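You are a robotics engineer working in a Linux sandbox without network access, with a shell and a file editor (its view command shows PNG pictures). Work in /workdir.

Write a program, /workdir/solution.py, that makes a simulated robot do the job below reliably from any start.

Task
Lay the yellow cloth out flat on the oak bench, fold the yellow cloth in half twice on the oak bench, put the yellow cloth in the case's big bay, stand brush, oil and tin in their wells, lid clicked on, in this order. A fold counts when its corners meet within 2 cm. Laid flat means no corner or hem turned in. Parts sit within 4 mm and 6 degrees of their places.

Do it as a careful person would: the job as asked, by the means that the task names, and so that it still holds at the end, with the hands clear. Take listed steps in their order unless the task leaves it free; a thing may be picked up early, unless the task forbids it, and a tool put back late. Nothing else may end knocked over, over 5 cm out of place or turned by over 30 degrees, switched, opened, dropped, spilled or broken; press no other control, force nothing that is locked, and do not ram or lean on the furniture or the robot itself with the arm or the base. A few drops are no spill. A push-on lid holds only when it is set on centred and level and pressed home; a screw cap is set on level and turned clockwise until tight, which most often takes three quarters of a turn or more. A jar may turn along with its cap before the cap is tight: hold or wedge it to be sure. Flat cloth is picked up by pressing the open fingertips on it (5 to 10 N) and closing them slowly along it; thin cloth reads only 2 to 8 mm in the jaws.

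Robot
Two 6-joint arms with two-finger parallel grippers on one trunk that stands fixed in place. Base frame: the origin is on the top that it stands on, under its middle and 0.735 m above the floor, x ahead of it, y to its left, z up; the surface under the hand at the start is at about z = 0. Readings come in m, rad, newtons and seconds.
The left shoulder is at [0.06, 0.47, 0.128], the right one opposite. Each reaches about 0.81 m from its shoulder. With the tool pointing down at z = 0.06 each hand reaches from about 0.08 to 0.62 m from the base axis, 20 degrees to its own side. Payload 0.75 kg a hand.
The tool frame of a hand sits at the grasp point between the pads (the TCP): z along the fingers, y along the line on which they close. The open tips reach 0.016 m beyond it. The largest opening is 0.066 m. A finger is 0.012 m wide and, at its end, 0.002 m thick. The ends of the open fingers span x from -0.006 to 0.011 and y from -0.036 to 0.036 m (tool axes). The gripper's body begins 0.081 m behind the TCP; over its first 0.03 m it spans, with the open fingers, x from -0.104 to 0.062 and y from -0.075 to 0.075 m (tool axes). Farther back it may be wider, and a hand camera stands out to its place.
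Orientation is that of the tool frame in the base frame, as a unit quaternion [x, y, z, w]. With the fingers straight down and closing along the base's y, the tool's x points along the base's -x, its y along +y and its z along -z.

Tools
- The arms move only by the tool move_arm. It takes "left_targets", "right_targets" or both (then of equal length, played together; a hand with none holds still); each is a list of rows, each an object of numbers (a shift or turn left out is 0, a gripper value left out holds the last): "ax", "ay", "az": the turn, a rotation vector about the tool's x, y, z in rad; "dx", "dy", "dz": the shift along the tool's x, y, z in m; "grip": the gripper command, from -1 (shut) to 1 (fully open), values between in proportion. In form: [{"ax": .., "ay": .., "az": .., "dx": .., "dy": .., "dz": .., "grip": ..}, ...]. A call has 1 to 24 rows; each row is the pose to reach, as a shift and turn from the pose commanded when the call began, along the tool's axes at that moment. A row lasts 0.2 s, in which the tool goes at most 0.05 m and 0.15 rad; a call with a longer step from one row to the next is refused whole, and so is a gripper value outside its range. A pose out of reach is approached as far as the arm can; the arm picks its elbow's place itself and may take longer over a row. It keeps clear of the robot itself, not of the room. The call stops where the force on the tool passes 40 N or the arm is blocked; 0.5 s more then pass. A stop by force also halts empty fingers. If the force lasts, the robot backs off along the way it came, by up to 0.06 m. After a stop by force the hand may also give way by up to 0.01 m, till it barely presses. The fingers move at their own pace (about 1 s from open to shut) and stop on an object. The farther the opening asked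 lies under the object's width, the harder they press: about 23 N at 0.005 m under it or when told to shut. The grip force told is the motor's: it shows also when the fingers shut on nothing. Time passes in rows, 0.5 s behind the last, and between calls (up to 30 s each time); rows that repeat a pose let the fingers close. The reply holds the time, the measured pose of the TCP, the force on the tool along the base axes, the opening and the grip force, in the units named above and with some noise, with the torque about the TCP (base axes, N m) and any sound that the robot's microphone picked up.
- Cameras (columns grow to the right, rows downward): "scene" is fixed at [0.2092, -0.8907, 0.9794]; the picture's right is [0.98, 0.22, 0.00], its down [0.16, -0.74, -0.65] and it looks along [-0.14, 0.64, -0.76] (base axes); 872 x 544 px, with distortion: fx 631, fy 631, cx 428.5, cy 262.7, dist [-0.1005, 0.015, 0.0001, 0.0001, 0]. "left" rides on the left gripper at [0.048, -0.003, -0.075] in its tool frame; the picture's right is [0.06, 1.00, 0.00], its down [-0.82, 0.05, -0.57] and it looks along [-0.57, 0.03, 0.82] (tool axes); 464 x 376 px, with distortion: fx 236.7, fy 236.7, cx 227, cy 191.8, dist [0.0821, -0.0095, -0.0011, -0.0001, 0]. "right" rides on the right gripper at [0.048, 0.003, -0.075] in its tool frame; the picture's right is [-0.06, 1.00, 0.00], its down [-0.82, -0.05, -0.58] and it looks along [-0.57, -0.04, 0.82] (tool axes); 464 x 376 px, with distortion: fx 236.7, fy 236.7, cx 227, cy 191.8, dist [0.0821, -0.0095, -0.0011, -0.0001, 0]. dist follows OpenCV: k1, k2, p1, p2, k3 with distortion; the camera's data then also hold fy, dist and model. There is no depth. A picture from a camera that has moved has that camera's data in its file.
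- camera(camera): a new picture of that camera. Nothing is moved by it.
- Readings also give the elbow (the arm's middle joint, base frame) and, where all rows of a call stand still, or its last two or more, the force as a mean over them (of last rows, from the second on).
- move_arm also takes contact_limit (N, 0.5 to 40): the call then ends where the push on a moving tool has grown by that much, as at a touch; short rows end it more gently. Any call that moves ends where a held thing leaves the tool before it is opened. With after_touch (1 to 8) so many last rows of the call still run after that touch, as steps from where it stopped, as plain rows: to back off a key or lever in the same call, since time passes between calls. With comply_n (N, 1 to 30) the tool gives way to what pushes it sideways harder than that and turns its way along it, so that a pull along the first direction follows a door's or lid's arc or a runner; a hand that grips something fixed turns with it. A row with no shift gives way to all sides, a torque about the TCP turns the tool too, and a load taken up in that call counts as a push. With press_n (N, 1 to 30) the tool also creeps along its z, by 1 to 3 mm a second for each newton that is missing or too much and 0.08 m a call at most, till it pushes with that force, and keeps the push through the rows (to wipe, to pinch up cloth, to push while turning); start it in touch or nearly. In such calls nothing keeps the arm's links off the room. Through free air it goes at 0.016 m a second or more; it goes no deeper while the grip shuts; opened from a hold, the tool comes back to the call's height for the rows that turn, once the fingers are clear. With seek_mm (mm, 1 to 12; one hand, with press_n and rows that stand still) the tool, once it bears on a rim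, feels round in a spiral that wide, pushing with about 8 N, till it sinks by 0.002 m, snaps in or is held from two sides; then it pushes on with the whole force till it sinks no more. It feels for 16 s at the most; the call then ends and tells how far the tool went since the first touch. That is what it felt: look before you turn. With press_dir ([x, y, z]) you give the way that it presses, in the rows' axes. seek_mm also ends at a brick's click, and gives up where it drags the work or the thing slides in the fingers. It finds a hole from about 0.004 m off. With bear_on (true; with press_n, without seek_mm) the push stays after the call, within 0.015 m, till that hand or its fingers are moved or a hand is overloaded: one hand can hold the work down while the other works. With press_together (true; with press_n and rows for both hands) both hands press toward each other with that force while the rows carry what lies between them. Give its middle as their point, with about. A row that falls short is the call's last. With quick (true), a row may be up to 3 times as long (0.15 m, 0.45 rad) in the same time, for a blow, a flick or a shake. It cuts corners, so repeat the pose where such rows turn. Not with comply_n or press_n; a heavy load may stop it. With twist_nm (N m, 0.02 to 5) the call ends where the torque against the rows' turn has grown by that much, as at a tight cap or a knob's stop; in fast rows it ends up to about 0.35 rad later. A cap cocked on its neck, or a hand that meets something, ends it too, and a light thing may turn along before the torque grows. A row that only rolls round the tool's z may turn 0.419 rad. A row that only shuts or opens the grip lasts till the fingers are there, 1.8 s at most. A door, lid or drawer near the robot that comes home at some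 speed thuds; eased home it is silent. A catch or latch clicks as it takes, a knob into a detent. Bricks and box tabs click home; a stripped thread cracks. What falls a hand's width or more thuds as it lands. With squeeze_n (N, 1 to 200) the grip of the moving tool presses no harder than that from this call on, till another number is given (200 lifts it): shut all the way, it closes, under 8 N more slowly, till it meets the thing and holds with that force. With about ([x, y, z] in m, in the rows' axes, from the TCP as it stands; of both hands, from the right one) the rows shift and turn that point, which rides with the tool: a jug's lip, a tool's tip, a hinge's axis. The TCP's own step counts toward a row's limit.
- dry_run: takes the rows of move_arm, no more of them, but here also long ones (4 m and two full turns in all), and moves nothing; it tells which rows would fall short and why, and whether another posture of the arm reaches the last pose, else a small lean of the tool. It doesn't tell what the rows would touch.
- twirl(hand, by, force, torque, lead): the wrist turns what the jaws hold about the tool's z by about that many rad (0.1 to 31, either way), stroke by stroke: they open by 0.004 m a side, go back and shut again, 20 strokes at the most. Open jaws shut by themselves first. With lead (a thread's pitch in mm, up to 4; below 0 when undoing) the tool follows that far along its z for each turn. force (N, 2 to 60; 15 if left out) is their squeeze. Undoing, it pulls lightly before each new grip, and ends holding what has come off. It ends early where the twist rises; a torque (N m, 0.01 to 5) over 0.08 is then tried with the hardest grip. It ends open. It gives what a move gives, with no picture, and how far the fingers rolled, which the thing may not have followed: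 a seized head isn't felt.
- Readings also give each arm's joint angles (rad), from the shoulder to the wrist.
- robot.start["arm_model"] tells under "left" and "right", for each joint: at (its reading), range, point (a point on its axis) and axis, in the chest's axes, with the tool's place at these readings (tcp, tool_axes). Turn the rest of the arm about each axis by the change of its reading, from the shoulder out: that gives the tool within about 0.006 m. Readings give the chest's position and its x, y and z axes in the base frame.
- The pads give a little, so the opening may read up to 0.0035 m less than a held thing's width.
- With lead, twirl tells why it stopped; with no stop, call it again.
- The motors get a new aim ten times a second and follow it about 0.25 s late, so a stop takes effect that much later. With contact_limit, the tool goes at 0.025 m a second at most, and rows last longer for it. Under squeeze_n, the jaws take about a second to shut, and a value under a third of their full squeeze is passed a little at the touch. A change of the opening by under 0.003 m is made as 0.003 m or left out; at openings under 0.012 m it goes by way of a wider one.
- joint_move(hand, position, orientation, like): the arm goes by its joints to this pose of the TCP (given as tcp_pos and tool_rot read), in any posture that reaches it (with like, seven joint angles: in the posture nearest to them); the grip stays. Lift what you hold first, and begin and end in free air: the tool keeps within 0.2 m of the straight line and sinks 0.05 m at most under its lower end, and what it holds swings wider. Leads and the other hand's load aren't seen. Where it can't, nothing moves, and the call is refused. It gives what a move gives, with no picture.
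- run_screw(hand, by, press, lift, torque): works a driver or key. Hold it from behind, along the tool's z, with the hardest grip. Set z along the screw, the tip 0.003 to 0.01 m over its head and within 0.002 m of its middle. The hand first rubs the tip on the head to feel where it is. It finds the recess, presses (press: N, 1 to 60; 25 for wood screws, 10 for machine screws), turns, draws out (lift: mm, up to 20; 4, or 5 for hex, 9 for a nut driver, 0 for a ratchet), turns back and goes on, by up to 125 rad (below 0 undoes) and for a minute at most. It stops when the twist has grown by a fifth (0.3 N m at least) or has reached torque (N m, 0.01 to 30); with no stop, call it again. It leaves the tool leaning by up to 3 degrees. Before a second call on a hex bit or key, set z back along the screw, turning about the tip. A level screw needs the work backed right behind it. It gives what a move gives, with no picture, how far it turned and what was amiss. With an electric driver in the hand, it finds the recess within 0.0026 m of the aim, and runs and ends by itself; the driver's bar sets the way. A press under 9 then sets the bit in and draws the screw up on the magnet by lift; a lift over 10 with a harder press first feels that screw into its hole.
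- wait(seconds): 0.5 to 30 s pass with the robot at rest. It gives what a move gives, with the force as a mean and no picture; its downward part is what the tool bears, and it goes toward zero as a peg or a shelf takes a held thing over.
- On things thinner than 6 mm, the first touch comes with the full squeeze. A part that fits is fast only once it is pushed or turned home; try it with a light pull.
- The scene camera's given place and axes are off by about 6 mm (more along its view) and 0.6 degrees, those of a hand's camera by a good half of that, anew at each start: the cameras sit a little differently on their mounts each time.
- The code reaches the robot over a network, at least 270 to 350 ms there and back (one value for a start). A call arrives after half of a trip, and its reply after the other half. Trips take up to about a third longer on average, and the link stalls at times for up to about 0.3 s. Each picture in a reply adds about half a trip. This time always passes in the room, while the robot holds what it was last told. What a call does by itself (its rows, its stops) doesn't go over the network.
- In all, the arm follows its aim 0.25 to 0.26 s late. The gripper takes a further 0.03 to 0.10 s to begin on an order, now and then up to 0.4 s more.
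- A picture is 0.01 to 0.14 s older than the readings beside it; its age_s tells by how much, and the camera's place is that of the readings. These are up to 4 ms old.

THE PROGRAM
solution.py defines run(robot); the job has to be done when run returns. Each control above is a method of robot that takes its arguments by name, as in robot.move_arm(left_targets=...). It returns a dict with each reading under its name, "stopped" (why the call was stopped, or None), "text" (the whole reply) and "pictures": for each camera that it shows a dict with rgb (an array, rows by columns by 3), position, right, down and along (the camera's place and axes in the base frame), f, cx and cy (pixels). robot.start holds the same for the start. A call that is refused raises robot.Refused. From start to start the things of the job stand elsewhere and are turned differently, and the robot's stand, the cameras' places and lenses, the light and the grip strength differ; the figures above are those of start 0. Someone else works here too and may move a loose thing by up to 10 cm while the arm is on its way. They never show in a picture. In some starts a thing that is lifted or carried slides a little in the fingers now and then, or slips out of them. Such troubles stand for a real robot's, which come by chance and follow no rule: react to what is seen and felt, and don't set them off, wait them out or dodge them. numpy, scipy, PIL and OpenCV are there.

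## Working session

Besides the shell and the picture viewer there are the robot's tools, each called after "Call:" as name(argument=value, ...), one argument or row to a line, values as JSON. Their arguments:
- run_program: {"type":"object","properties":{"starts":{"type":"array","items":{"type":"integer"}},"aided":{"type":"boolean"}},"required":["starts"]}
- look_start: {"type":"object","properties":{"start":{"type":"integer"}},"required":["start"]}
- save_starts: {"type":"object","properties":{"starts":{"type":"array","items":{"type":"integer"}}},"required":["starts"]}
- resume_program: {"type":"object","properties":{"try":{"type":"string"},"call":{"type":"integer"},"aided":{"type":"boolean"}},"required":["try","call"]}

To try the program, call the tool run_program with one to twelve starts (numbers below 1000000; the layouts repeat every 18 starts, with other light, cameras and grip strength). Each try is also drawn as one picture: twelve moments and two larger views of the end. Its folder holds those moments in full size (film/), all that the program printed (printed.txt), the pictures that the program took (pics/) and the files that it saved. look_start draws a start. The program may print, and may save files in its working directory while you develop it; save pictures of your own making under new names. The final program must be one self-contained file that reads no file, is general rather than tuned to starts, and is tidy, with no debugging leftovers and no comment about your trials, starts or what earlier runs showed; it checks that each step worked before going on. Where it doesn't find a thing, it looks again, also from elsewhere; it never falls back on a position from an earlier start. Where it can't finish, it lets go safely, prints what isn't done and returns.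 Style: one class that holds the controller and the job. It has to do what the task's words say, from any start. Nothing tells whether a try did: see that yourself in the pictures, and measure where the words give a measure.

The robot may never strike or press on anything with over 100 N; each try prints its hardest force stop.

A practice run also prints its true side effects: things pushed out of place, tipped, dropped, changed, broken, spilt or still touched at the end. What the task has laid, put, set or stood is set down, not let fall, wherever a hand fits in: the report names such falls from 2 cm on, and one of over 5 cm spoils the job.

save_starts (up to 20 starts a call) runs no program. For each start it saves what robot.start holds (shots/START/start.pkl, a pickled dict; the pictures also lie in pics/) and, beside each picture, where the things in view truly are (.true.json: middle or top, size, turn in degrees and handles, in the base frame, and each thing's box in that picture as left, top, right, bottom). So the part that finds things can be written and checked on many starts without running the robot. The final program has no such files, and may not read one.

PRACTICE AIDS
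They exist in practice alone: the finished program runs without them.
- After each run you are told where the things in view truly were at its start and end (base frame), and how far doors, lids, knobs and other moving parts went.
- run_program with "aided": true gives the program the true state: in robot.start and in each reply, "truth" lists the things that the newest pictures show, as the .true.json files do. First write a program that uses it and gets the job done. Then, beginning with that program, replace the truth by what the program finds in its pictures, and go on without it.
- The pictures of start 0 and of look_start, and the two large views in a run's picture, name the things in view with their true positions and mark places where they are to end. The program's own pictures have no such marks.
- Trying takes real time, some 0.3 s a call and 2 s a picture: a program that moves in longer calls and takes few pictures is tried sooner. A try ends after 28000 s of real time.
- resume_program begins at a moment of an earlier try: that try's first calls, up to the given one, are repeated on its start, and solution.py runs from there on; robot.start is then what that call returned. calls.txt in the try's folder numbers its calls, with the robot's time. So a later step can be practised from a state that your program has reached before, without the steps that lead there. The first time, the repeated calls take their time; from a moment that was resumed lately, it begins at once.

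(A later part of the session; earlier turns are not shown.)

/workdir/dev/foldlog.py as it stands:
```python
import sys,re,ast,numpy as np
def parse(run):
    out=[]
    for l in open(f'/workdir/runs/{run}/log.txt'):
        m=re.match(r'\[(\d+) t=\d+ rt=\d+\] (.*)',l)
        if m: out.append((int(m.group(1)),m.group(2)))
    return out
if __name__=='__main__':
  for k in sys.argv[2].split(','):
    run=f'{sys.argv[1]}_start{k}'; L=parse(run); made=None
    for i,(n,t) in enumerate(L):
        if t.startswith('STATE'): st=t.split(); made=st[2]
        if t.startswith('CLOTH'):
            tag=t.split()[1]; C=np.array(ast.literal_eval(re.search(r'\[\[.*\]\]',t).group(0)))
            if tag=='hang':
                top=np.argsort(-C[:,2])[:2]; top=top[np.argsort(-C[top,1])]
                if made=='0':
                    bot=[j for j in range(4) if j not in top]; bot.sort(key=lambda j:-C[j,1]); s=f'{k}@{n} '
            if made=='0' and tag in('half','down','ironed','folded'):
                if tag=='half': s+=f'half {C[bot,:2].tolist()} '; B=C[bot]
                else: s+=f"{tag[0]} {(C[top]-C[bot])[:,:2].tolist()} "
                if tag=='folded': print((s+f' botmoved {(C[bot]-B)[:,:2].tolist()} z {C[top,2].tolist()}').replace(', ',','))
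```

```bash
cd /workdir/dev; cat parts/50_things_see.py parts/60_things_do.py
```

```text
    # ------------------------------------------------------------------ seeing the things

    @staticmethod
    def tone(view, name):
        """How much each pixel of a view has one of the things' tones."""
        light, redness, yellowness = view.light, view.redness, view.yellowness
        if name == "wax":
            return ramp(light, 0.8, 1.15) * ramp(yellowness, 0.5, 0.32) * ramp(yellowness - redness, 0.04, 0.14)
        if name == "blue":
            return ramp(redness + yellowness, -0.15, -0.6) * ramp(light, 0.15, 0.3)
        if name == "grey":
            return ramp(redness + yellowness, 0.0, -0.25) * ramp(light, 0.9, 0.6)
        if name == "amber":
            return ramp(redness, 0.02, 0.2) * ramp(yellowness, 0.15, 0.5)
        if name == "yellow":
            return ramp(yellowness, 0.0, 0.4) * ramp(light, 0.15, 0.4)
        shade = np.log(light + 0.05) * (1 if name in ("bright", "wood") else -1)
        if name in ("bright", "dark"):
            return 0.8 * shade
        return np.where((yellowness < 0.33) & (redness + yellowness > -0.6), 1.5 * shade, -2.0)

    def rate(self, view, rims, feet, band):
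        """How well these rims, standing at each of these places, match a view, up to 1.

        Each rim has to have its tone `band` inside it, and not outside it.
        """
        toward = np.arctan2(*(view.pos - feet)[:, 1::-1].T)
        ratings, showing = [], []
        for z, radius, first, last, tone in rims:
            if tone not in view.tones:
                view.tones[tone] = self.tone(view, tone)
            angles = toward[:, None, None] + np.outer([1, -1], np.linspace(first, last, 7))
            outward = np.stack([np.cos(angles), np.sin(angles), 0 * angles], -1)
            inner, outer = (project(view, feet[:, None, None] + z * UP + (radius + way * band) * outward) for way in (-1, 1))
            seen = in_picture(view, outer) & (sample(view.fingers, outer) + sample(view.fingers, inner) == 0)
            contrast = np.minimum(sample(view.tones[tone], inner) - sample(view.tones[tone], outer), 1.0)
            ratings.append((contrast * seen).sum(-1) / np.maximum(seen.sum(-1), 1))
            showing.append(seen.mean(-1))
        ratings, showing = np.hstack(ratings), np.hstack(showing)
        mean = (ratings * showing).sum(1) / np.maximum(showing.sum(1), 0.1)
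        return (mean + np.where(showing > 0.4, ratings, mean[:, None]).min(1)) / 2 * ramp(showing.mean(1), 0.35, 0.65)

    def match(self, view, rims, feet, least):
        """The place, to a fraction of a millimetre, by the best of `feet` for these rims; None if that rates under `least`."""
        feet = feet[in_picture(view, project(view, feet)) & (norm(feet - view.pos) < 0.56)]
        ratings = self.rate(view, rims, feet, 0.0025) - least if len(feet) else np.array([-1.0])
        self.note("match", rims[0][4], self.rate(view, rims, feet[[ratings.argmax()]], 0.0025).round(2) if len(feet) else None, feet[ratings.argmax()] if len(feet) else None)
        if ratings.max() < 0:
            return None
        feet = around(feet[ratings.argmax()], 0.004, 0.0004)
        ratings = self.rate(view, rims, feet, np.clip(0.006 * norm(feet[0] - view.pos), 0.0007, 0.002))
        return feet[(ratings > ratings.max() - 0.04) & (norm(feet - feet[ratings.argmax()]) < 0.002)].mean(0)

    def ground(self, points):
        """Height of what a thing would stand on at these points."""
        local = (points - at(self.case, 0.0)) @ about_z(self.case[2])
        return np.where((np.abs(local[..., :2]) < CASE_HALF).all(-1), CASE_BLOCK, 0.0)

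    def sight(self, view, name, near, reach, least=0.45):
        """Where a view shows a thing standing within `reach` of `near`, or None."""
        feet = around(near, reach, 0.003)
        feet[:, 2] = self.ground(feet)
        free = (np.abs(feet[:, :2] - BENCH_MIDDLE) < BENCH_HALF).all(1) & (norm(feet[:, :2]) > MAST_RADIUS)
        for known in set(self.feet) - {name}:
            if (known, name) != ("tin", "lid") or known not in self.packed:
                free &= norm((feet - self.feet[known])[:, :2]) > THINGS[known].radius + 0.008
        foot = self.match(view, THINGS[name].rims, feet[free], least)
        if foot is None and name in self.feet:
            foot = self.match(view, THINGS[name].rims, feet[free & (norm((feet - self.feet[name])[:, :2]) < 0.02)], 0.3)
        return foot

    def look_beside(self, hand, spot, yaw):
        """A close view that slants down on a spot, from as near to this yaw as the hand can take it; or None."""
        for shift, back in product((0.0, 0.4, -0.4, 0.8, -0.8, 1.3, -1.3, 1.9, -1.9, 2.5, -2.5), (0.03, 0.08)):
            tip = at(spot[:2] - back * along(yaw + shift), 0.075 + back)
            pose = (tip, hand_viewing(tip, at(spot, 0.0), yaw + shift))
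            if self.slack(hand, *pose) > 0.05 and room_gap(*pose) > 0.01:
                self.make_room(other(hand), pose)
                self.travel(hand, *pose, OPEN, height=0.11)
                return self.look(hand)
        return None

    def confirm(self, name, foot):
        """Look closely, from two sides if need be, where a thing seems to be; notes its place if it is there."""
        hand = "left" if foot[1] > -0.03 else "right"
        for shift in (0.0, 1.1 if hand == "left" else -1.1):
            view = self.look_beside(hand, foot, heading(foot[:2] - SHOULDERS[hand]) + shift)
            seen = view and self.sight(view, name, foot, 0.12 if name in self.feet else 0.04)
            if seen is not None:
                self.feet[name] = seen
                return True
        self.feet.pop(name, None)
        return False

    def find(self, *names):
        """Look for things where they were last, then all over the bench, until each is found."""
        missing = [name for name in names if name not in self.feet or not self.confirm(name, self.feet[name])]
        for (hand, side), (x, y, yaw) in product(zip(HANDS, (1, -1)), LOOKOUTS):
            if not missing:
                return
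            tip, yaw = np.array([x, side * y, 0.27]), side * yaw
            self.park(other(hand))
            if self.aim(hand, tip, at(tip[:2] + 0.15 * along(yaw), 0.0), yaw):
                view = self.look(hand)
                for name in missing[:]:
                    foot = self.sight(view, name, at(tip[:2] + 0.15 * along(yaw), 0.0), 0.35, 0.5 if name == "brush" else 0.33)
                    if foot is not None and self.confirm(name, foot):
                        missing.remove(name)
        if missing:
            raise Unfinished(f"the {missing[0]} was not found standing on the bench")

    def move_case(self, case):
        """Note a new pose of the case, and so of the things that stand in it."""
        for name in set(self.feet) & set(self.packed):
            self.feet[name] = self.from_case((self.feet[name] - at(self.case, 0.0)) @ about_z(self.case[2]), case)
        self.case = case

    def follow_case(self, view, spot, reaches=(24, 12, 6, 3, 2)):
        """Fit the case's pose to its edges round a spot of it; says whether the view bears that out."""
        start = self.case
        for reach in reaches:
            sighting = self.sight_case(view, reach)
            near = 1 / (1 + (norm(sighting.points[:, :2] - spot[:2]) / 0.12) ** 2)
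            fit = least_squares(lambda case: np.r_[near * self.misfit(sighting, case), (case - start) * [50, 50, 10]],
                                self.case, loss="cauchy", f_scale=max(0.5, reach / 6), x_scale=0.01, max_nfev=12)
            self.case = fit.x
        good = np.abs(self.misfit(sighting, self.case)) < 1.2
        self.case = start
        self.note("case", ((fit.x - start) * 1000).round(1), good.sum(), len(good), near[good].sum().round())
        if good.sum() < max(30, 0.5 * len(good)):
            return False
        self.move_case(fit.x)
        return True

    def find_case(self):
        """Look at the case from above, and search for it anew if it is not where it was."""
        for tries_left in (2, 1, 0):
            view = self.look_down("right", self.from_case([0.03, 0.0, 0.0])[:2], 0.25)
            if view and self.follow_case(view, np.zeros(2)):
                return view
            self.park("right")
            case = self.spot_case(self.look("scene"))
            if case is None or not tries_left:
                raise Unfinished("the case was not found again")
            self.move_case(case)

    # ------------------------------------------------------------------ handling the things

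    def plan_grasp(self, hand, name, goal, yaws=None):
        """How a hand takes a thing and how it is turned at the goal for its foot, the thing staying upright; or None."""
        thing = THINGS[name]
        opening = min(OPEN, thing.width + 0.024)
        plans = []
        for tilt in (0.0, 0.15, -0.15, 0.3, -0.3, 0.45, -0.45):
            ends = []
            for foot, jaws, allowed in ((self.feet[name], opening, None), (goal, thing.width + 0.009, yaws)):
                waist = heading(foot[:2] - SHOULDERS[hand])
                rated = [(-1.0, 0.0)]
                for yaw in waist + np.arange(-2.4, 2.41, 0.2) if allowed is None else waist + wrap(allowed - waist):
                    poses = [(foot + z * UP, hand_down(yaw, tilt * along(yaw))) for z in (thing.hold, 0.105)]
                    if all(self.slack(hand, *pose) > 0.07 and room_gap(*pose) > 0.01 for pose in poses):
                        gap = self.things_gap(*poses[0], jaws, name)
                        rated.append((min(gap, 0.012) - 0.001 * abs(yaw - waist) - 0.003 * self.chance.random() * self.retry, yaw))
                ends.append(max(rated))
            rating = min(ends)[0] - 0.02 * abs(tilt) - 0.005 * self.chance.random() * self.retry
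            if min(ends)[0] > -0.004:
                first, last = (hand_down(yaw, tilt * along(yaw)) for _, yaw in ends)
                plans.append(SimpleNamespace(hand=hand, name=name, rating=rating, yaw=ends[0][1], tilt=tilt,
                                             first=first, last=last, opening=opening))
                if rating > 0.008 - 0.02 * abs(tilt):
                    break
        return max(plans, key=lambda plan: plan.rating, default=None)

    def holds(self, plan):
        return abs(self.opening(plan.hand) - THINGS[plan.name].width + 0.0015) < 0.006

    def grasp(self, plan):
        """Look at a thing, come down on it and close the jaws; says whether they hold it."""
        hand, name = plan.hand, plan.name
        view = self.look_beside(hand, self.feet[name], plan.yaw)
        foot = view and self.sight(view, name, self.feet[name], 0.12)
        if foot is None or norm(foot - self.feet[name]) > 0.015:
            self.feet[name] = self.feet[name] if foot is None else foot
            self.find(name)
            return False
        self.feet[name] = foot
        thing = THINGS[name]
        stopped = (self.travel(hand, foot + 0.105 * UP, plan.first, plan.opening, height=0.105)
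                   or self.go(hand, (foot + (thing.height + 0.01) * UP, plan.first), step=0.02))
        if not stopped:
            self.settle(hand)
            stopped = self.go(hand, (foot + max(thing.hold, 0.012) * UP, plan.first), step=0.005, contact_limit=20)
        if not stopped and thing.hold < 0.012:
            self.descend(hand, 0.02, trimmed=0.007)
            foot = at(foot, min(self.pose(hand)[0][2], foot[2] + 0.007))
            self.go(hand, (foot + thing.hold * UP, plan.first))
        if not stopped and norm(self.pose(hand)[0] - foot - thing.hold * UP) < 0.007:
            self.settle(hand, within=0.0015, tries=1)
            self.st(hand, 'at grasp')
            self.set_jaws([hand], [0.0] * 3, squeeze_n=20)
            tip, rotation = self.pose(hand)
            plan.held = rotation.T @ (foot - tip) * [1, 0, 1]
            self.tt(plan, 'closed')
            if self.holds(plan):
                del self.feet[name]
                return True
        self.release(plan, self.feet[name])
        return False

    def held_foot(self, plan):
        tip, rotation = self.pose(plan.hand)
        return tip + rotation @ plan.held

    def bring(self, plan, foot, **options):
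        """Move the held thing's foot straight to a point."""
        return self.go(plan.hand, (foot - plan.last @ plan.held, plan.last), **options)

    def carry(self, plan, foot):
        """Take the held thing to where its foot is at `foot`, as low as the way allows; says whether it is still held."""
        hand, thing = plan.hand, THINGS[plan.name]
        start, end = self.pose(hand), (foot - plan.last @ plan.held, plan.last)
        first, last = (np.array([norm(way), heading(way)]) for way in (start[0][:2] - SHOULDERS[hand], end[0][:2] - SHOULDERS[hand]))
        count = 2 + int(max(norm(end[0] - start[0]) / 0.02, norm(turn_of(start[1].T @ end[1])) / 0.12))
        rotations = [start[1]] + [rotation for _, rotation in self.between(hand, start, end, count)]
        self.make_room(other(hand), end)
        there, ways = self.pose(other(hand)), []
        for bulge in (0.0, 0.05, -0.05, 0.1, -0.1):
            points, lifts, cost = [], [], 0.02 * abs(bulge)
            for share, rotation in zip(np.linspace(0, 1, count + 1), rotations):
                radius, angle = first + share * (last - first) + [bulge * np.sin(np.pi * share), 0.0]
                tip = at(SHOULDERS[hand] + radius * along(angle), -(rotation @ plan.held)[2])
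                base = edge_ring(tip + rotation @ plan.held, thing.radius + 0.004, 10)[0]
                lowest = 0.012 + 1.5 * self.ground(base).max()
                lifts.append(next((lift for lift in (lowest, 0.045, 0.095) if self.clearance(base + lift * UP) > 0.006
                                   and self.things_gap(tip + lift * UP, rotation, thing.width) > 0.006), 0.095))
                pose = (tip + lifts[-1] * UP, rotation)
                cost += lifts[-1] / count + (min(self.slack(hand, *pose) - 0.03, room_gap(*pose), hands_gap(pose, there)) < 0.008)
                points.append(tip)
            lifts = -minimum_filter1d(-np.array(lifts), 3)
            ways.append((cost, [(tip + lift * UP, rotation) for tip, lift, rotation in zip(points, lifts, rotations)]))
        self.note("carry", [round(c, 3) for c, _ in ways])
        stopped = self.go(hand, *min(ways, key=lambda way: way[0])[1], end, step=0.025)
        self.tt(plan, 'carried')
        if not stopped and self.holds(plan):
            return True
        self.abandon(plan)
        return False

    def release(self, plan, foot):
        """Open the jaws a little and draw the hand up off the thing."""
        thing = THINGS[plan.name]
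        self.set_jaws([plan.hand], [min(OPEN, max(thing.width + 0.01, self.opening(plan.hand)))] * 2, squeeze_n=200)
        tip, rotation = self.pose(plan.hand)
        self.go(plan.hand, *[(at(tip, max(tip[2], z)), rotation) for z in (foot[2] + thing.height + 0.01, 0.11)], step=0.015)
        self.feet[plan.name] = foot

    def abandon(self, plan):
        """Set down what the jaws still hold, right where they are, and look where the thing is."""
        foot = self.held_foot(plan)
        foot[2] = self.ground(foot)
        if self.holds(plan):
            rotation = self.pose(plan.hand)[1]
            self.go(plan.hand, (foot + 0.01 * UP - rotation @ plan.held, rotation), step=0.005, contact_limit=15)
            self.descend(plan.hand, 0.035)
        self.release(plan, foot)
        self.find(plan.name)

    def shift(self, name, spots):
        """Stand a thing on the first of these spots of the bench that is free and that a hand can take it to."""
        others = [foot for known, foot in self.feet.items() if known != name]
        spots = [at(spot, 0.0) for spot in spots]
        spots.sort(key=lambda spot: -min([0.09] + [norm(spot - foot) for foot in others]))
        plans = ((spot, self.plan_grasp(hand, name, spot)) for spot in spots[:6] for hand in HANDS)
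        spot, plan = next(((spot, plan) for spot, plan in plans if plan), (None, None))
        if plan is None:
            raise Unfinished(f"the {name} stands where no hand can take it")
        self.note("shift", name, plan.hand, self.feet[name], spot, round(plan.yaw, 2), plan.tilt, round(plan.rating, 4))
        if self.grasp(plan) and self.carry(plan, spot + 0.012 * UP):
            self.descend(plan.hand, 0.022)
            self.tt(plan, 'down')
            self.release(plan, at(self.held_foot(plan), 0.0))
            self.tt(plan, 'released')

    def clear_bench(self):
        """Move the things that stand in the cloth's way to the left end of the bench."""
        for tries_left in range(11, -1, -1):
            hindering = [name for name, thing in THINGS.items()
                         if -0.3 < self.feet[name][1] < 0.31 + 0.6 * thing.height and name not in self.packed]
            if not hindering:
                break
            if not tries_left:
                raise Unfinished("the things could not be cleared out of the cloth's way")
            if self.heap is None:
                self.park(*HANDS)
                cloth = self.map_cloth([self.look("scene")], 0.01)
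                self.heap = cloth and cv2.distanceTransform(1 - cloth.mask, cv2.DIST_L2, 3) * 0.001
            name = max(hindering, key=lambda name: self.feet[name][1] + THINGS[name].height)
            self.retry = tries_left < 7
            self.shift(name, sorted(STORE_SPOTS, key=lambda spot: norm(spot - self.feet[name][:2]) - 0.7 * spot[1]))
        self.heap, self.retry = None, False

    def place_of(self, name):
        """Where a thing's foot belongs."""
        if name == "lid":
            return self.feet["tin"] + LID_SEAT * UP
        return self.from_case([*WELLS[name][:2], CASE_FLOOR])

    def plan_seat(self, name):
        """The grasp by which the right hand puts a thing in its place; the wide ones go in cornerwise between the walls."""
        turns = np.pi / 4 + np.arange(4) * np.pi / 2 if name in ("tin", "lid") else np.arange(0.0, 2 * np.pi, 0.2)
        return self.plan_grasp("right", name, self.place_of(name), self.case[2] + turns)

    def line_up(self, plan):
        """Where the held thing has to go down, or None.

        It is held a little beyond that place, so that one picture shows its base and, behind it, the rim that it is to meet.
        """
        name = plan.name
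        place = self.place_of(name)
        rim = ((THINGS["tin"].height - LID_SEAT, THINGS["tin"].rims[0][1], 0.05, 1.1, "wax") if name == "lid"
               else (CASE_BLOCK - CASE_FLOOR, WELLS[name][2], 0.05, 1.1, "dark"))
        self.bring(plan, at(place - 0.013 * plan.last[:, 0], 0.042), step=0.01)
        view = self.look(plan.hand)
        foot = self.match(view, THINGS[name].base, around(self.held_foot(plan), 0.006, 0.001), 0.3)
        seen = self.match(view, [rim], around(place, 0.008, 0.001), 0.3)
        self.note("in hand", None if foot is None else ((foot - self.held_foot(plan)) * 1000).round(1), "place", None if seen is None else ((seen - place) * 1000).round(1))
        self.rel(plan, foot, seen)
        if foot is not None:
            tip, rotation = self.pose(plan.hand)
            plan.held = rotation.T @ (foot - tip)
        return seen if self.holds(plan) else None

    def insert(self, plan):
        """Set the held thing into its well, or the lid over the tin, feeling round if it bears on the rim."""
        rim = CASE_FLOOR + THINGS["tin"].height if plan.name == "lid" else CASE_BLOCK
        for offset in ((0, 0), (0, 0), (1, 0), (-1, 0), (0, 1), (0, -1)):
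            place = self.line_up(plan)
            if place is None:
                break
            self.bring(plan, at(place[:2] + plan.last[:2, :2] @ offset * 0.0015, rim + 0.011), step=0.006)
            self.settle(plan.hand, within=0.0006)
            self.descend(plan.hand, rim + 0.02 - place[2], step=0.0015, trimmed=0.014)
            self.tt(plan, 'lowered')
            if self.holds(plan) and self.held_foot(plan)[2] < (rim + place[2]) / 2 + 0.002:
                return True
            self.bring(plan, at(self.held_foot(plan), rim + 0.012), step=0.008)
        return False

    def in_place(self, plan):
        """Look whether a thing that has been let go hides the red floor of its well, or the lid lies on the tin."""
        name = plan.name
        view = self.look(plan.hand)
        self.follow_case(view, WELLS.get(name, WELLS["tin"]))
        place = self.place_of(name)
        if name == "lid":
            foot = self.match(view, THINGS[name].rims, around(place + 0.002 * UP, 0.012, 0.002), 0.4)
            self.note("in place", name, None if foot is None else ((foot - place) * 1000).round(1))
            return foot is not None and norm((foot - place)[:2]) < 0.005
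        well = project(view, edge_ring(at(place, CASE_BLOCK), 0.6 * WELLS[name][2], 24)[0])
        self.note("well red", sample(view.case_red, well).mean())
        return sample(view.case_red, well).mean() < 0.2

    def click_lid(self, plan):
        """Press the lid home with the shut fingertips, in the middle and then round it; says whether it has snapped on."""
        hand, top = plan.hand, self.place_of("lid") + THINGS["lid"].height * UP
        rotation = self.upright(hand, top, heading(-plan.last[:, 0]))
        earlier, self.heard = self.heard, ""
        self.go(hand, *[(top + 0.06 * UP, rotation, 0.0)] * 3, step=0.015)
        for x, y, push in ((0, 0, 14), (0, 0, 24), (1, 0, 18), (-1, 0, 18), (0, 1, 18), (0, -1, 18)):
            self.go(hand, (top + [0.014 * x, 0.014 * y, 0.012], rotation), step=0.015)
            self.descend(hand, 0.028, step=0.0015, push=push, trimmed=0.006)
            self.tt(plan, 'pressed')
            self.go(hand, (at(self.pose(hand)[0], top[2] + 0.012), rotation), step=0.008)
            if "snap" in self.heard:
                break
        self.go(hand, (top + 0.08 * UP, rotation), step=0.015)
        return "snap" in earlier + self.heard

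    def seat(self, plan):
        """Take a thing from the bench to its place in the case; says whether it is there."""
        name = plan.name
        self.park("left")
        self.note("seat", name, self.feet[name], round(plan.yaw, 2), plan.tilt, round(plan.rating, 4), round(heading(-plan.last[:, 0]), 2))
        if not self.grasp(plan):
            return False
        start = self.held_foot(plan)
        if not self.carry(plan, at(self.place_of(name) - 0.013 * plan.last[:, 0], 0.044)):
            return False
        self.heard = ""
        if not self.insert(plan):
            if self.holds(plan):
                self.bring(plan, at(self.held_foot(plan), 0.044), step=0.01)
                plan.last = plan.first
                if not self.carry(plan, at(start, 0.012)):
                    return False
            self.abandon(plan)
            self.find_case()
            return False
        self.release(plan, self.place_of(name))
        self.tt(plan, 'released')
        self.packed.append(name)
        tip, rotation = self.pose(plan.hand)
        back = (tip + rotation[:, 0] * [0.025, 0.025, 0.0], rotation, OPEN)
        self.go(plan.hand, back if room_gap(*back[:2]) > 0.01 else (tip, rotation, OPEN), step=0.01)
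        if (self.in_place(plan) or "snap" in self.heard) and (name != "lid" or self.click_lid(plan)):
            return True
        self.packed.remove(name)
        self.find(name)
        return False

    def pack(self, name):
        """Put a thing in its place in the case, by way of the bench's middle if only the left hand reaches it."""
        for attempt in range(8):
            self.retry = attempt > 2
            plan = self.plan_seat(name)
            if plan is None or abs(plan.tilt) > 0.2 or self.feet[name][2] > 0.0:
                self.shift(name, RELAY_SPOTS)
            elif self.seat(plan):
                return
        raise Unfinished(f"the {name} could not be put in its place")
```

```bash
cd /workdir/dev; cat l.sh; cat exp6.py | head -80; python3 ev.py 078 | cut -c1-220 | head -150
```

```text
#!/bin/bash
# l.sh RUN [pattern to drop]
grep -v "stops so far.[^,]*,[^,]*$\|  pic \|CHECKPOINT" /workdir/runs/$1/log.txt | grep -v "${2:-zzzz}" | sed -E 's/ t=[0-9]+ rt=[0-9]+//; s/, /,/g; s/ +/ /g' | cut -c1-170
from exp5 import *
class Q(N):
    def fix(s):
        for k,v in dict(floor=dict.fromkeys(HANDS,0.),chance=np.random.default_rng(0),heard='',missed=[],packed=[],heap=None,retry=False).items(): s.__dict__.setdefault(k,v)
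    def result(s,spot,z,tag):
        cl=s.survey_cloth(np.array(spot),z); box=s.fit_box(cl); s.state_log(cl,box,s.count_folds(cl,box),tag); return cl,box
0 |@113 30 |@144 79 |@182 97 b[5,9,3,17] str1/1 |@206 97 S0 b[1,4,9,4] F:[22,10] |@248 50 S1 slid:[22,10] |@262 51 S1 |@271 51 S1 |@283 24 |@323 56 |@356 78 |@391 94 b[19,3,23,6] str2/2 |@431 95 S0 b[1,1,14,5] F:[13,5] |
1 |@92 33 |@125 91 b[13,37,13,3] |@159 84 |@187 84 |@217 69 |@244 73 |@259 21 |@305 51 |@342 98 S0 b[5,9,4,14] str1/1 |@365 96 S0 b[5,8,3,4] F:[14,6] |@407 50 S1 F:12 |@439 27 S2 slid:10 |@459 27 S2 str1/1 >7 |@474 26 S2
2 |@73 30 |@106 44 |@141 90 b[5,4,17,18] |@177 87 |@212 97 S0 b[8,4,15,10] str1/1 |@234 96 S0 b[8,2,7,13] F:[4,15] |@276 51 S1 F:227 |@308 28 S2 slid:228 |@327 30 S2 str1/1 >233 |@342 28 S2 |@345 28 |@356 19 |@396 34 |@4
3 |@66 28 |@96 47 |@131 92 S0 b[8,2,0,10] F:[6,13] |@173 50 S1 F:26 |@206 25 S2 slid:15 |@226 25 S2 str1/1 >17 |@243 24 S2 |@246 24 S2 |@257 28 |@278 26 |@308 61 |@339 91 b[4,53,7,24] str2/2 |@372 93 b[2,42,7,22] str2/2 
4 |@94 26 |@131 42 |@168 85 |@204 89 b[6,2,8,13] |@239 72 miss |@283 97 b[14,4,28,8] str2/2 |@315 96 b[4,1,29,9] str1/1 |@338 96 b[4,2,32,6]
5 |@85 33 |@123 52 |@155 92 b[1,9,6,8] |@188 87 str1/1 |@211 86 |@246 99 S0 b[10,6,7,4] F:[14,4] |@289 50 S1 F:49 |@322 26 S2 slid:37 |@345 27 S2 str1/1 >32 |@363 25 S2 |@370 25 S2 |@384 24 miss miss miss |@411 25 |@453 
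7 |@104 37 |@138 48 |@168 70 |@204 88 |@242 89 b[8,3,1,7] |@277 77 |@315 99 S0 b[3,5,5,8] F:[7,6] |@357 50 S1 F:28 |@389 25 S2 slid:23 |@409 27 S2 str1/1 >24 |@424 27 S2 raised:20 in:8 bay:9 |@445 25 S2 IN BAY True
11 |@111 34 |@145 88 |@183 97 S0 b[8,5,15,4] str1/1 |@207 96 S0 b[1,9,4,9] F:[14,12] |@250 50 S1 F:24 |@284 26 S2 slid:19 |@302 26 S2 str1/1 >10 |@317 25 S2 raised:10 in:16 bay:17 |@338 26 S2 IN BAY True
12 |@92 35 |@128 45 |@169 97 S0 b[1,5,8,6] F:[18,17] |@212 49 S1 F:52 |@245 24 S2 slid:65 |@265 24 S2 str1/1 >39 |@280 24 S2 |@283 24 S2 |@296 24 |@333 65 |@371 96 S0 b[5,6,2,15] str1/1 |@393 93 S0 b[1,5,8,9] miss F:[10,
14 |@77 30 miss miss |@122 62 |@156 96 S0 b[15,3,10,1] str1/1 |@176 96 S0 b[3,13,5,7] F:[18,18] |@221 50 S1 slid:[18,18] |@237 51 S1 F:22 |@270 26 S2 slid:26 |@290 26 S2 str1/1 >27 |@307 25 S2 raised:27 in:34 bay:34 |@32
15 |@87 34 |@132 97 S0 b[3,3,6,10] F:[12,3] |@174 49 S1 slid:[13,2] |@188 49 S1 F:30 |@220 26 S2 slid:30 |@240 27 S2 str1/1 >28 |@258 27 S2 raised:25 in:21 bay:23 |@279 25 S2 IN BAY True
16 |@90 28 |@127 50 miss |@173 96 S0 b[6,4,5,5] F:[18,14] |@215 49 S1 F:21 |@248 26 S2 slid:25 |@266 27 S2 str1/1 >32 |@281 27 |@284 27 miss |@297 27 miss |@311 28 miss |@325 28 |@338 30 |@378 48 S1 |@392 28 |@428 48 |@4
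```

```bash
cd /workdir/dev; ./l.sh 078_start0 | awk -F'[][]' '$2>=245 && $2<=286' | cut -c1-210; echo ======; ./l.sh 078_start5 | awk -F'[][]' '$2>=380 && $2<=415' | cut -c1-210;
```

```text
[248] CLOTH survey [[341,-137,1],[331,-134,2],[383,156,12],[363,164,1]] 0.5 0.016
[248] GAPS survey [(0,1,10),(2,3,24)]
[248] STATE seen 1 made 1 area 0.0488 open 0.5 ([156,313,154,321],8,[2,12,3,2],[1.9,2.0,1.5,1.9])
[248] PLAN [(-0.91,0.0,-0.79),(0.66,0.6,0.79)]
[252] shoved left [0.2945 0.1374 0.0033] off [ 1.1 11.9 -8.7] F [4.0,-8.3,6.7] open 0.0598 0.1
[253] shoved left [0.2957 0.1549 0.0033] off [ 2.4 29.4 -8.7] F [4.0,-8.8,6.8] open 0.0598 0.0
[254] CLOTH slid [[335,-115,1],[326,-111,3],[386,184,9],[366,192,1]] 0.51 0.016
[254] GAPS slid [(0,1,10),(2,3,22)]
[262] CLOTH survey [[335,-115,1],[326,-111,3],[386,184,9],[366,192,1]] 0.51 0.016
[262] GAPS survey [(0,1,10),(2,3,22)]
[262] STATE seen 1 made 1 area 0.0493 open 0.51 ([157,319,153,320],7,[2,10,5,2],[1.9,1.8,1.7,1.9])
[271] CLOTH survey [[335,-115,1],[326,-111,3],[386,184,9],[366,192,1]] 0.51 0.016
[271] GAPS survey [(0,1,10),(2,3,22)]
[271] STATE seen 1 made 0 area 0.0496 open 0.51 ([157,320,154,320],8,[1,10,5,3],[1.9,1.8,1.7,1.9])
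[271] FETCH [ 0.9972 -0.0746]
[275] closed left [0.3318 0.123 0.0031] off [-10.5 -18.6 -6.2] F [-1.8,8.1,11.5] open 0.0034 4.8
[276] pinch left [0.357 0.166] yaw -0.54 tilt 0.0 True 0.002
[283] CLOTH survey [[356,-28,3],[364,15,2],[234,53,5],[264,87,1]] 0.24 0.051
[283] GAPS survey [(0,1,43),(2,3,45)]
[283] STATE seen None made 0 area 0.0221 open 0.24 ([216,134,149,138],26,[34,8,1,1],[2.7,1.8,1.3,2.2])
[285] sighted left [-0. -1.]
======
[384] CLOTH survey [[324,32,1],[322,-1,1],[193,106,14],[256,75,2]] 0.24 0.049
[384] GAPS survey [(0,1,33),(0,3,80),(1,3,100),(2,3,71)]
[384] STATE seen None made 0 area 0.0229 open 0.24 ([143,190,132,198],26,[10,15,33,29],[2.1,3.0,2.6,3.1])
[387] sighted left [-4. 14.]
[389] closed left [ 0.4214 0.0711 -0.0029] off [ 34.1 10.1 -11.1] F [-4.0,13.2,13.8] open 0.0 19.0
[390] pinch left [0.3928 0.0705] yaw -3.67 tilt 0.0 False 0.0
[393] sighted left [-2. -8.]
[395] closed left [ 0.409 0.0504 -0.0032] off [ 25. -1. -11.3] F [-3.2,3.8,15.1] open 0.0 18.6
[396] pinch left [0.3905 0.0626] yaw -3.67 tilt 0.0 False 0.0
[399] sighted left [ -1. -13.]
[401] closed left [ 0.4156 0.0431 -0.0027] off [ 33.4 6.9 -10.9] F [-7.0,18.7,13.1] open 0.0 20.2
[402] pinch left [0.3897 0.0492] yaw -3.67 tilt 0.0 False 0.0
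[411] CLOTH survey [[329,28,1],[320,-5,1],[189,111,13],[256,75,1]] 0.25 0.047
[411] GAPS survey [(0,1,34),(0,3,86),(1,3,102),(2,3,77)]
[411] STATE seen None made 0 area 0.0235 open 0.25 ([288,111,153,196],19,[77,31,20,4],[3.0,3.1,2.3,3.0])
[413] sighted left [-14. -1.]
[415] closed left [ 0.2421 0.0961 -0.0009] off [50.5 0.8 -9. ] F [-4.8,6.2,10.0] open 0.0012 24.9
```

```bash
cd /workdir/dev; ./l.sh 078_start16 | awk -F'[][]' '$2>=262 && $2<=330' | cut -c1-210; echo; grep -n -i "stopped\|force on" ../runs/078_start{5,14,16}/log.txt | cut -c1-260
```

```text
[262] CLOTH slid [[212,43,2],[202,43,1],[204,58,3],[188,51,1]] 0.27 0.028
[262] GAPS slid [(0,1,10),(0,2,17),(0,3,25),(1,2,15),(1,3,16),(2,3,17)]
[266] CLOTH survey [[212,43,2],[202,43,1],[204,58,3],[188,51,1]] 0.27 0.028
[266] GAPS survey [(0,1,10),(0,2,17),(0,3,25),(1,2,15),(1,3,16),(2,3,17)]
[266] STATE seen 2 made 2 area 0.0248 open 0.27 ([162,156,142,178],7,[14,2,1,7],[2.0,1.9,1.9,1.8])
[266] STROKES 1 [('left',np.float64(0.029))]
[272] CLOTH before [[211,43,2],[201,43,1],[202,59,3],[187,51,1]] 0.27 0.028
[274] stroked,wanted [0.1639 0.0736 0.0048] left [0.1713 0.0743 0.0091] off [-66.3 56.3 -5.7] F [7.9,-11.5,5.6] open 0.0279 0.8
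[274] CLOTH stroked [[201,55,1],[194,53,0],[167,76,15],[165,66,0]] 0.27 0.022
[277] CLOTH after [[206,53,2],[200,50,1],[180,70,1],[175,59,1]] 0.27 0.022
[281] CLOTH survey [[206,53,2],[200,50,1],[180,70,1],[175,59,1]] 0.27 0.022
[281] GAPS survey [(0,1,6),(0,2,31),(0,3,31),(1,2,28),(1,3,26),(2,3,12)]
[281] STATE seen None made 2 area 0.0254 open 0.27 ([158,150,166,177],26,[8,1,6,26],[2.2,1.9,1.9,1.7])
[284] CLOTH survey [[206,53,2],[200,50,1],[180,70,1],[175,59,1]] 0.27 0.022
[284] GAPS survey [(0,1,6),(0,2,31),(0,3,31),(1,2,28),(1,3,26),(2,3,12)]
[284] STATE seen None made 0 area 0.0259 open 0.27 ([159,152,168,178],26,[8,2,7,26],[2.2,1.9,2.0,1.7])
[284] FETCH [-0.7079 0.7063]
[287] closed left [0.2555 0.0031 0.0047] off [ 20.4 -15.4 -4.6] F [-7.1,9.6,11.0] open 0.0 26.0
[288] pinch left [0.21 0.032] yaw 1.08 tilt 0.0 False 0.0
[297] CLOTH survey [[240,48,2],[233,46,1],[217,67,1],[210,61,1]] 0.27 0.02
[297] GAPS survey [(0,1,7),(0,2,29),(0,3,32),(1,2,26),(1,3,27),(2,3,9)]
[297] STATE seen None made 0 area 0.0262 open 0.27 ([158,166,179,160],26,[4,6,27,11],[2.0,2.1,1.8,2.4])
[297] FETCH [-0.7079 0.7063]
[301] closed left [ 0.2826 -0.0126 0.0045] off [ 18.9 -20.3 -4.8] F [-6.5,11.0,10.8] open 0.0 22.2
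[302] pinch left [0.241 0.025] yaw 0.92 tilt 0.0 False 0.0
[311] CLOTH survey [[271,31,2],[264,29,1],[249,54,1],[241,44,1]] 0.28 0.019
[311] GAPS survey [(0,1,7),(0,2,31),(0,3,32),(1,2,29),(1,3,27),(2,3,12)]
[311] STATE seen None made 0 area 0.0264 open 0.28 ([159,167,180,160],25,[4,7,28,11],[2.1,2.1,1.9,2.2])
[311] FETCH [-0.7079 0.7063]
[315] closed left [ 0.3073 -0.0277 0.0044] off [ 15.4 -18.4 -4.9] F [-8.3,13.2,11.2] open 0.0 26.3
[316] pinch left [0.27 0.009] yaw 0.87 tilt 0.0 False 0.0
[325] CLOTH survey [[301,13,2],[294,13,1],[281,41,2],[273,30,1]] 0.28 0.019
[325] GAPS survey [(0,1,7),(0,2,34),(0,3,32),(1,2,30),(1,3,27),(2,3,13)]
[325] STATE seen None made 0 area 0.0265 open 0.28 ([158,162,182,165],24,[3,6,23,13],[2.1,2.1,2.0,2.0])
[325] FETCH [-0.7079 0.7063]
[328] closed right [ 0.335 -0.0459 0.0062] off [ 16.7 -13. -3.1] F [2.9,11.4,11.8] open 0.0023 33.0
[329] pinch right [ 0.297 -0.014] yaw 0.85 tilt 0.0 True 0.0023

../runs/078_start5/log.txt:311:[441 t=998 rt=2581]    ! ['stopped in row 11 (left hand): the force on the tool passed its limit at 53 N (the readings are from after the stop); the commanded pose is now the me']
../runs/078_start14/log.txt:235:[314 t=688 rt=1630]    ! ['stopped in row 12 (right hand): the force on the tool passed its limit at 40 N (the readings are from after the stop); the commanded pose is now the m']
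../runs/078_start16/log.txt:88:[131 t=245 rt=542]    ! ['stopped in row 5 (left hand): the force on the tool passed its limit at 43 N (the readings are from after the stop); the commanded pose is now the mea']
```

```bash
cd /workdir/dev; cat t24.py; cat tagpics.py; ls ../runs | cut -d_ -f1 | uniq -c | tail -12; time python3 t24.py 2>&1 | cut -c1-200 | tail -70
```

```text
import sys,re,ast,glob,numpy as np
from foldlog import parse
from ev import P,gap
rows=[]
for run in sys.argv[1].split(','):
 for d in sorted(glob.glob(f'/workdir/runs/{run}_start*'),key=lambda d:int(d.split('start')[1])):
    name=d.split('/')[-1]; T=None; strip=None; k=0
    try: L=parse(name)
    except Exception: continue
    for n,t in L:
        if t.startswith('CLOTH survey'): T=P(t)
        if t.startswith('STATE'):
            m=re.match(r'STATE seen (\S+) made (\S+) area (\S+) open (\S+) (.*)',t); b=ast.literal_eval(m[5])
            if m[2]=='1' and b: strip=(sorted(b[0]),float(m[3])); k=0
            if m[2] in('2','bay') and b:
                k+=1
                rows.append((gap(T),name,m[2],k,b,float(m[3]),strip,int(T[:,2].max())))
for r in sorted(rows,key=lambda r:r[0]):
    if r[3]>1: print(r[0],r[1],r[2],r[3],'sides',r[4][0],'bulge',r[4][1],'blunt',r[4][2],'area',r[5],'strip',r[6],'z',r[7])
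from hooks import *
from mont import mont
# tagpics.py RUN starts tags cols w [lo hi] : pictures with true corners marked
ims=[]
for k in sys.argv[2].split(','):
    k,*rng=k.split(':'); lo,hi=map(int,rng) if rng else (0,9999)
    o=Off(f'{sys.argv[1]}_start{k}')
    for i,e in enumerate(o.L):
        if e['tag'] in sys.argv[3].split(',') and lo<=e['n']<=hi and (e['camera']!='scene' or len(sys.argv)>6):
            v=o.view(i); im=cv2.convertScaleAbs(v.rgb[...,::-1].copy(),alpha=1.25)
            for c,p in enumerate(o.thing('cloth',i)['own_corners']):
                u=project(v,np.array(p))
                if in_picture(v,u,0): cv2.circle(im,tuple(map(int,u)),3,(255,0,0),1); cv2.putText(im,f'{c}',(int(u[0])+4,int(u[1])-4),0,.4,(255,0,0))
            ims.append((im,f"{k}@{e['n']} {e['camera'][0]} {e['tag']}"))
cv2.imwrite('/workdir/tmp/a.png',mont(ims,int(sys.argv[4]),int(sys.argv[5])))
      1 067
      1 068
      1 069
      1 070
      1 071
      1 072
     12 073
     12 074
     12 075
     12 076
      1 077
     12 078
Traceback (most recent call last):
  File "/workdir/dev/t24.py", line 5, in <module>
    for run in sys.argv[1].split(','):
               ~~~~~~~~^^^
IndexError: list index out of range
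real	0m0.110s
user	0m0.157s
sys	0m0.017s
```

```bash
cd /workdir/dev; python3 t24.py 076,078 2>&1 | cut -c1-200 | sed 's/, /,/g'; python3 tagpics.py 078 1,3,5,7,11,12,14,15,16 after 4 464
```

```text
5 076_start17 2 2 sides [151,159,161,159] bulge 3 blunt [6,3,6,3] area 0.0247 strip ([155,155,318,319],0.0492) z 12
7 078_start1 2 3 sides [159,153,156,162] bulge 3 blunt [8,2,4,1] area 0.0246 strip ([152,153,314,319],0.0478) z 11
8 076_start6 bay 4 sides [161,156,155,154] bulge 1 blunt [1,4,5,1] area 0.0245 strip ([154,157,316,320],0.0493) z 12
9 076_start6 2 2 sides [161,157,154,153] bulge 3 blunt [2,3,2,0] area 0.0245 strip ([154,157,316,320],0.0493) z 7
9 076_start6 2 3 sides [158,153,154,154] bulge 2 blunt [3,1,3,0] area 0.0239 strip ([154,157,316,320],0.0493) z 6
9 078_start7 bay 4 sides [158,151,158,162] bulge 2 blunt [1,0,2,6] area 0.0248 strip ([152,157,313,320],0.0487) z 18
10 076_start17 2 3 sides [155,152,160,160] bulge 3 blunt [4,0,5,3] area 0.0245 strip ([155,155,318,319],0.0492) z 13
10 078_start1 2 2 sides [157,157,156,165] bulge 3 blunt [9,6,4,3] area 0.0249 strip ([152,153,314,319],0.0478) z 11
10 078_start11 2 3 sides [160,155,150,149] bulge 2 blunt [3,4,6,1] area 0.0236 strip ([155,156,312,319],0.0487) z 9
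12 078_start1 bay 4 sides [158,153,158,165] bulge 3 blunt [4,4,4,1] area 0.0251 strip ([152,153,314,319],0.0478) z 17
15 078_start3 2 2 sides [152,139,154,164] bulge 5 blunt [3,8,1,11] area 0.0229 strip ([153,156,314,320],0.0483) z 13
15 078_start12 bay 4 sides [152,152,156,165] bulge 2 blunt [4,3,1,9] area 0.0244 strip ([154,156,312,314],0.0484) z 19
16 076_start9 2 2 sides [153,160,158,163] bulge 2 blunt [8,2,3,3] area 0.0249 strip ([155,161,314,321],0.0499) z 10
16 076_start9 2 3 sides [156,155,157,162] bulge 2 blunt [9,2,3,1] area 0.0246 strip ([155,161,314,321],0.0499) z 9
17 076_start17 bay 4 sides [157,152,155,164] bulge 2 blunt [8,2,2,2] area 0.0246 strip ([155,155,318,319],0.0492) z 16
17 078_start3 2 3 sides [142,135,164,157] bulge 3 blunt [2,3,0,11] area 0.0221 strip ([153,156,314,320],0.0483) z 9
17 078_start11 bay 4 sides [163,156,153,154] bulge 3 blunt [2,4,7,0] area 0.0244 strip ([155,156,312,319],0.0487) z 15
19 078_start0 bay 4 sides [153,150,157,158] bulge 2 blunt [2,5,1,9] area 0.0237 strip ([149,156,320,323],0.0486) z 13
19 078_start11 2 2 sides [157,156,152,151] bulge 4 blunt [2,3,5,2] area 0.0237 strip ([155,156,312,319],0.0487) z 9
20 076_start8 2 3 sides [156,158,173,155] bulge 5 blunt [1,5,4,11] area 0.0254 strip ([156,161,315,316],0.0494) z 14
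20 078_start12 2 3 sides [149,155,152,157] bulge 4 blunt [1,0,1,6] area 0.0235 strip ([154,156,312,314],0.0484) z 9
21 076_start8 2 2 sides [160,157,154,174] bulge 5 blunt [8,0,2,6] area 0.0257 strip ([156,161,315,316],0.0494) z 15
22 078_start12 2 2 sides [158,159,152,164] bulge 4 blunt [4,2,3,7] area 0.025 strip ([154,156,312,314],0.0484) z 8
22 078_start16 2 3 sides [162,148,137,169] bulge 5 blunt [9,3,5,4] area 0.0231 strip ([152,155,315,324],0.0486) z 8
23 078_start7 2 2 sides [157,148,158,163] bulge 8 blunt [5,3,10,11] area 0.024 strip ([152,157,313,320],0.0487) z 12
23 078_start15 bay 4 sides [158,159,162,155] bulge 4 blunt [4,3,7,4] area 0.0249 strip ([143,152,320,321],0.0469) z 15
24 078_start7 2 3 sides [152,160,156,159] bulge 4 blunt [1,3,6,3] area 0.0244 strip ([152,157,313,320],0.0487) z 8
25 076_start9 bay 4 sides [155,154,162,159] bulge 1 blunt [2,3,2,9] area 0.0247 strip ([155,161,314,321],0.0499) z 16
25 078_start16 2 2 sides [162,156,142,178] bulge 7 blunt [14,2,1,7] area 0.0248 strip ([147,156,317,317],0.0479) z 3
26 078_start14 2 2 sides [158,152,157,173] bulge 8 blunt [10,15,8,16] area 0.0247 strip ([152,155,320,322],0.0489) z 10
27 078_start14 2 3 sides [156,159,149,158] bulge 4 blunt [3,10,7,10] area 0.0238 strip ([152,155,320,322],0.0489) z 10
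28 078_start15 2 3 sides [158,165,154,160] bulge 4 blunt [1,9,6,9] area 0.0249 strip ([143,152,320,321],0.0469) z 7
30 078_start15 2 2 sides [160,152,166,174] bulge 12 blunt [9,4,4,19] area 0.0259 strip ([143,152,320,321],0.0469) z 8
31 076_start5 2 3 sides [145,157,163,166] bulge 16 blunt [1,5,19,8] area 0.0242 strip ([154,157,316,317],0.0489) z 8
32 076_start8 bay 4 sides [165,150,151,171] bulge 3 blunt [12,3,3,4] area 0.0252 strip ([156,161,315,316],0.0494) z 19
32 078_start5 2 3 sides [165,159,153,157] bulge 6 blunt [2,4,5,15] area 0.0248 strip ([154,155,319,319],0.049) z 18
32 078_start16 2 3 sides [158,150,166,177] bulge 26 blunt [8,1,6,26] area 0.0254 strip ([147,156,317,317],0.0479) z 2
34 078_start14 bay 4 sides [166,160,161,158] bulge 6 blunt [15,3,16,5] area 0.0253 strip ([152,155,320,322],0.0489) z 9
35 076_start5 bay 4 sides [153,152,170,191] bulge 14 blunt [7,1,14,18] area 0.0266 strip ([154,157,316,317],0.0489) z 11
35 078_start0 2 3 sides [162,153,153,150] bulge 4 blunt [4,5,3,2] area 0.0237 strip ([149,156,320,323],0.0486) z 4
36 076_start15 bay 4 sides [167,161,174,185] bulge 28 blunt [6,6,11,30] area 0.0281 strip ([152,154,317,317],0.0479) z 17
37 078_start0 2 2 sides [168,151,145,155] bulge 5 blunt [8,7,5,3] area 0.0235 strip ([149,156,320,323],0.0486) z 14
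37 078_start5 2 2 sides [160,170,156,156] bulge 5 blunt [13,5,6,4] area 0.0254 strip ([154,155,319,319],0.049) z 18
38 078_start14 2 3 sides [170,151,152,151] bulge 6 blunt [11,1,5,3] area 0.0239 strip ([151,157,315,319],0.0484) z 9
39 078_start12 2 3 sides [152,137,153,139] bulge 14 blunt [2,5,1,2] area 0.0213 strip ([147,156,316,318],0.0475) z 19
46 078_start14 2 2 sides [167,155,148,155] bulge 9 blunt [13,2,6,4] area 0.0239 strip ([151,157,315,319],0.0484) z 10
49 076_start3 2 3 sides [156,142,158,169] bulge 22 blunt [25,3,0,9] area 0.0236 strip ([150,152,318,323],0.0483) z 9
51 076_start3 2 2 sides [141,150,136,152] bulge 12 blunt [18,5,8,4] area 0.0201 strip ([150,152,318,323],0.0483) z 10
52 076_start7 2 2 sides [162,148,203,165] bulge 13 blunt [4,1,16,19] area 0.0274 strip ([155,155,319,322],0.0492) z 10
52 076_start15 2 2 sides [143,158,126,195] bulge 13 blunt [10,2,5,14] area 0.023 strip ([152,154,317,317],0.0479) z 26
54 076_start15 2 3 sides [207,153,115,230] bulge 28 blunt [53,1,4,1] area 0.0259 strip ([152,154,317,317],0.0479) z 18
62 076_start7 2 3 sides [153,144,215,167] bulge 13 blunt [1,2,12,26] area 0.0271 strip ([155,155,319,322],0.0492) z 7
64 076_start7 bay 4 sides [157,142,216,177] bulge 15 blunt [3,4,4,34] area 0.0279 strip ([155,155,319,322],0.0492) z 13
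65 078_start12 2 2 sides [152,137,161,143] bulge 6 blunt [4,2,8,3] area 0.0216 strip ([147,156,316,318],0.0475) z 13
69 078_start16 2 2 sides [163,157,132,168] bulge 3 blunt [9,1,4,2] area 0.0236 strip ([152,155,315,324],0.0486) z 25
94 076_start5 2 2 sides [156,131,156,169] bulge 4 blunt [4,2,0,11] area 0.0229 strip ([154,157,316,317],0.0489) z 9
228 078_start2 2 2 sides [168,171,181,161] bulge 13 blunt [12,6,24,12] area 0.0277 strip ([153,156,316,319],0.0487) z 15
233 078_start2 2 3 sides [167,170,185,158] bulge 14 blunt [8,3,28,5] area 0.0273 strip ([153,156,316,319],0.0487) z 14
268 076_start3 bay 4 sides [95,272,123,261] bulge 8 blunt [4,15,3,8] area 0.029 strip ([150,152,318,323],0.0483) z 8
```

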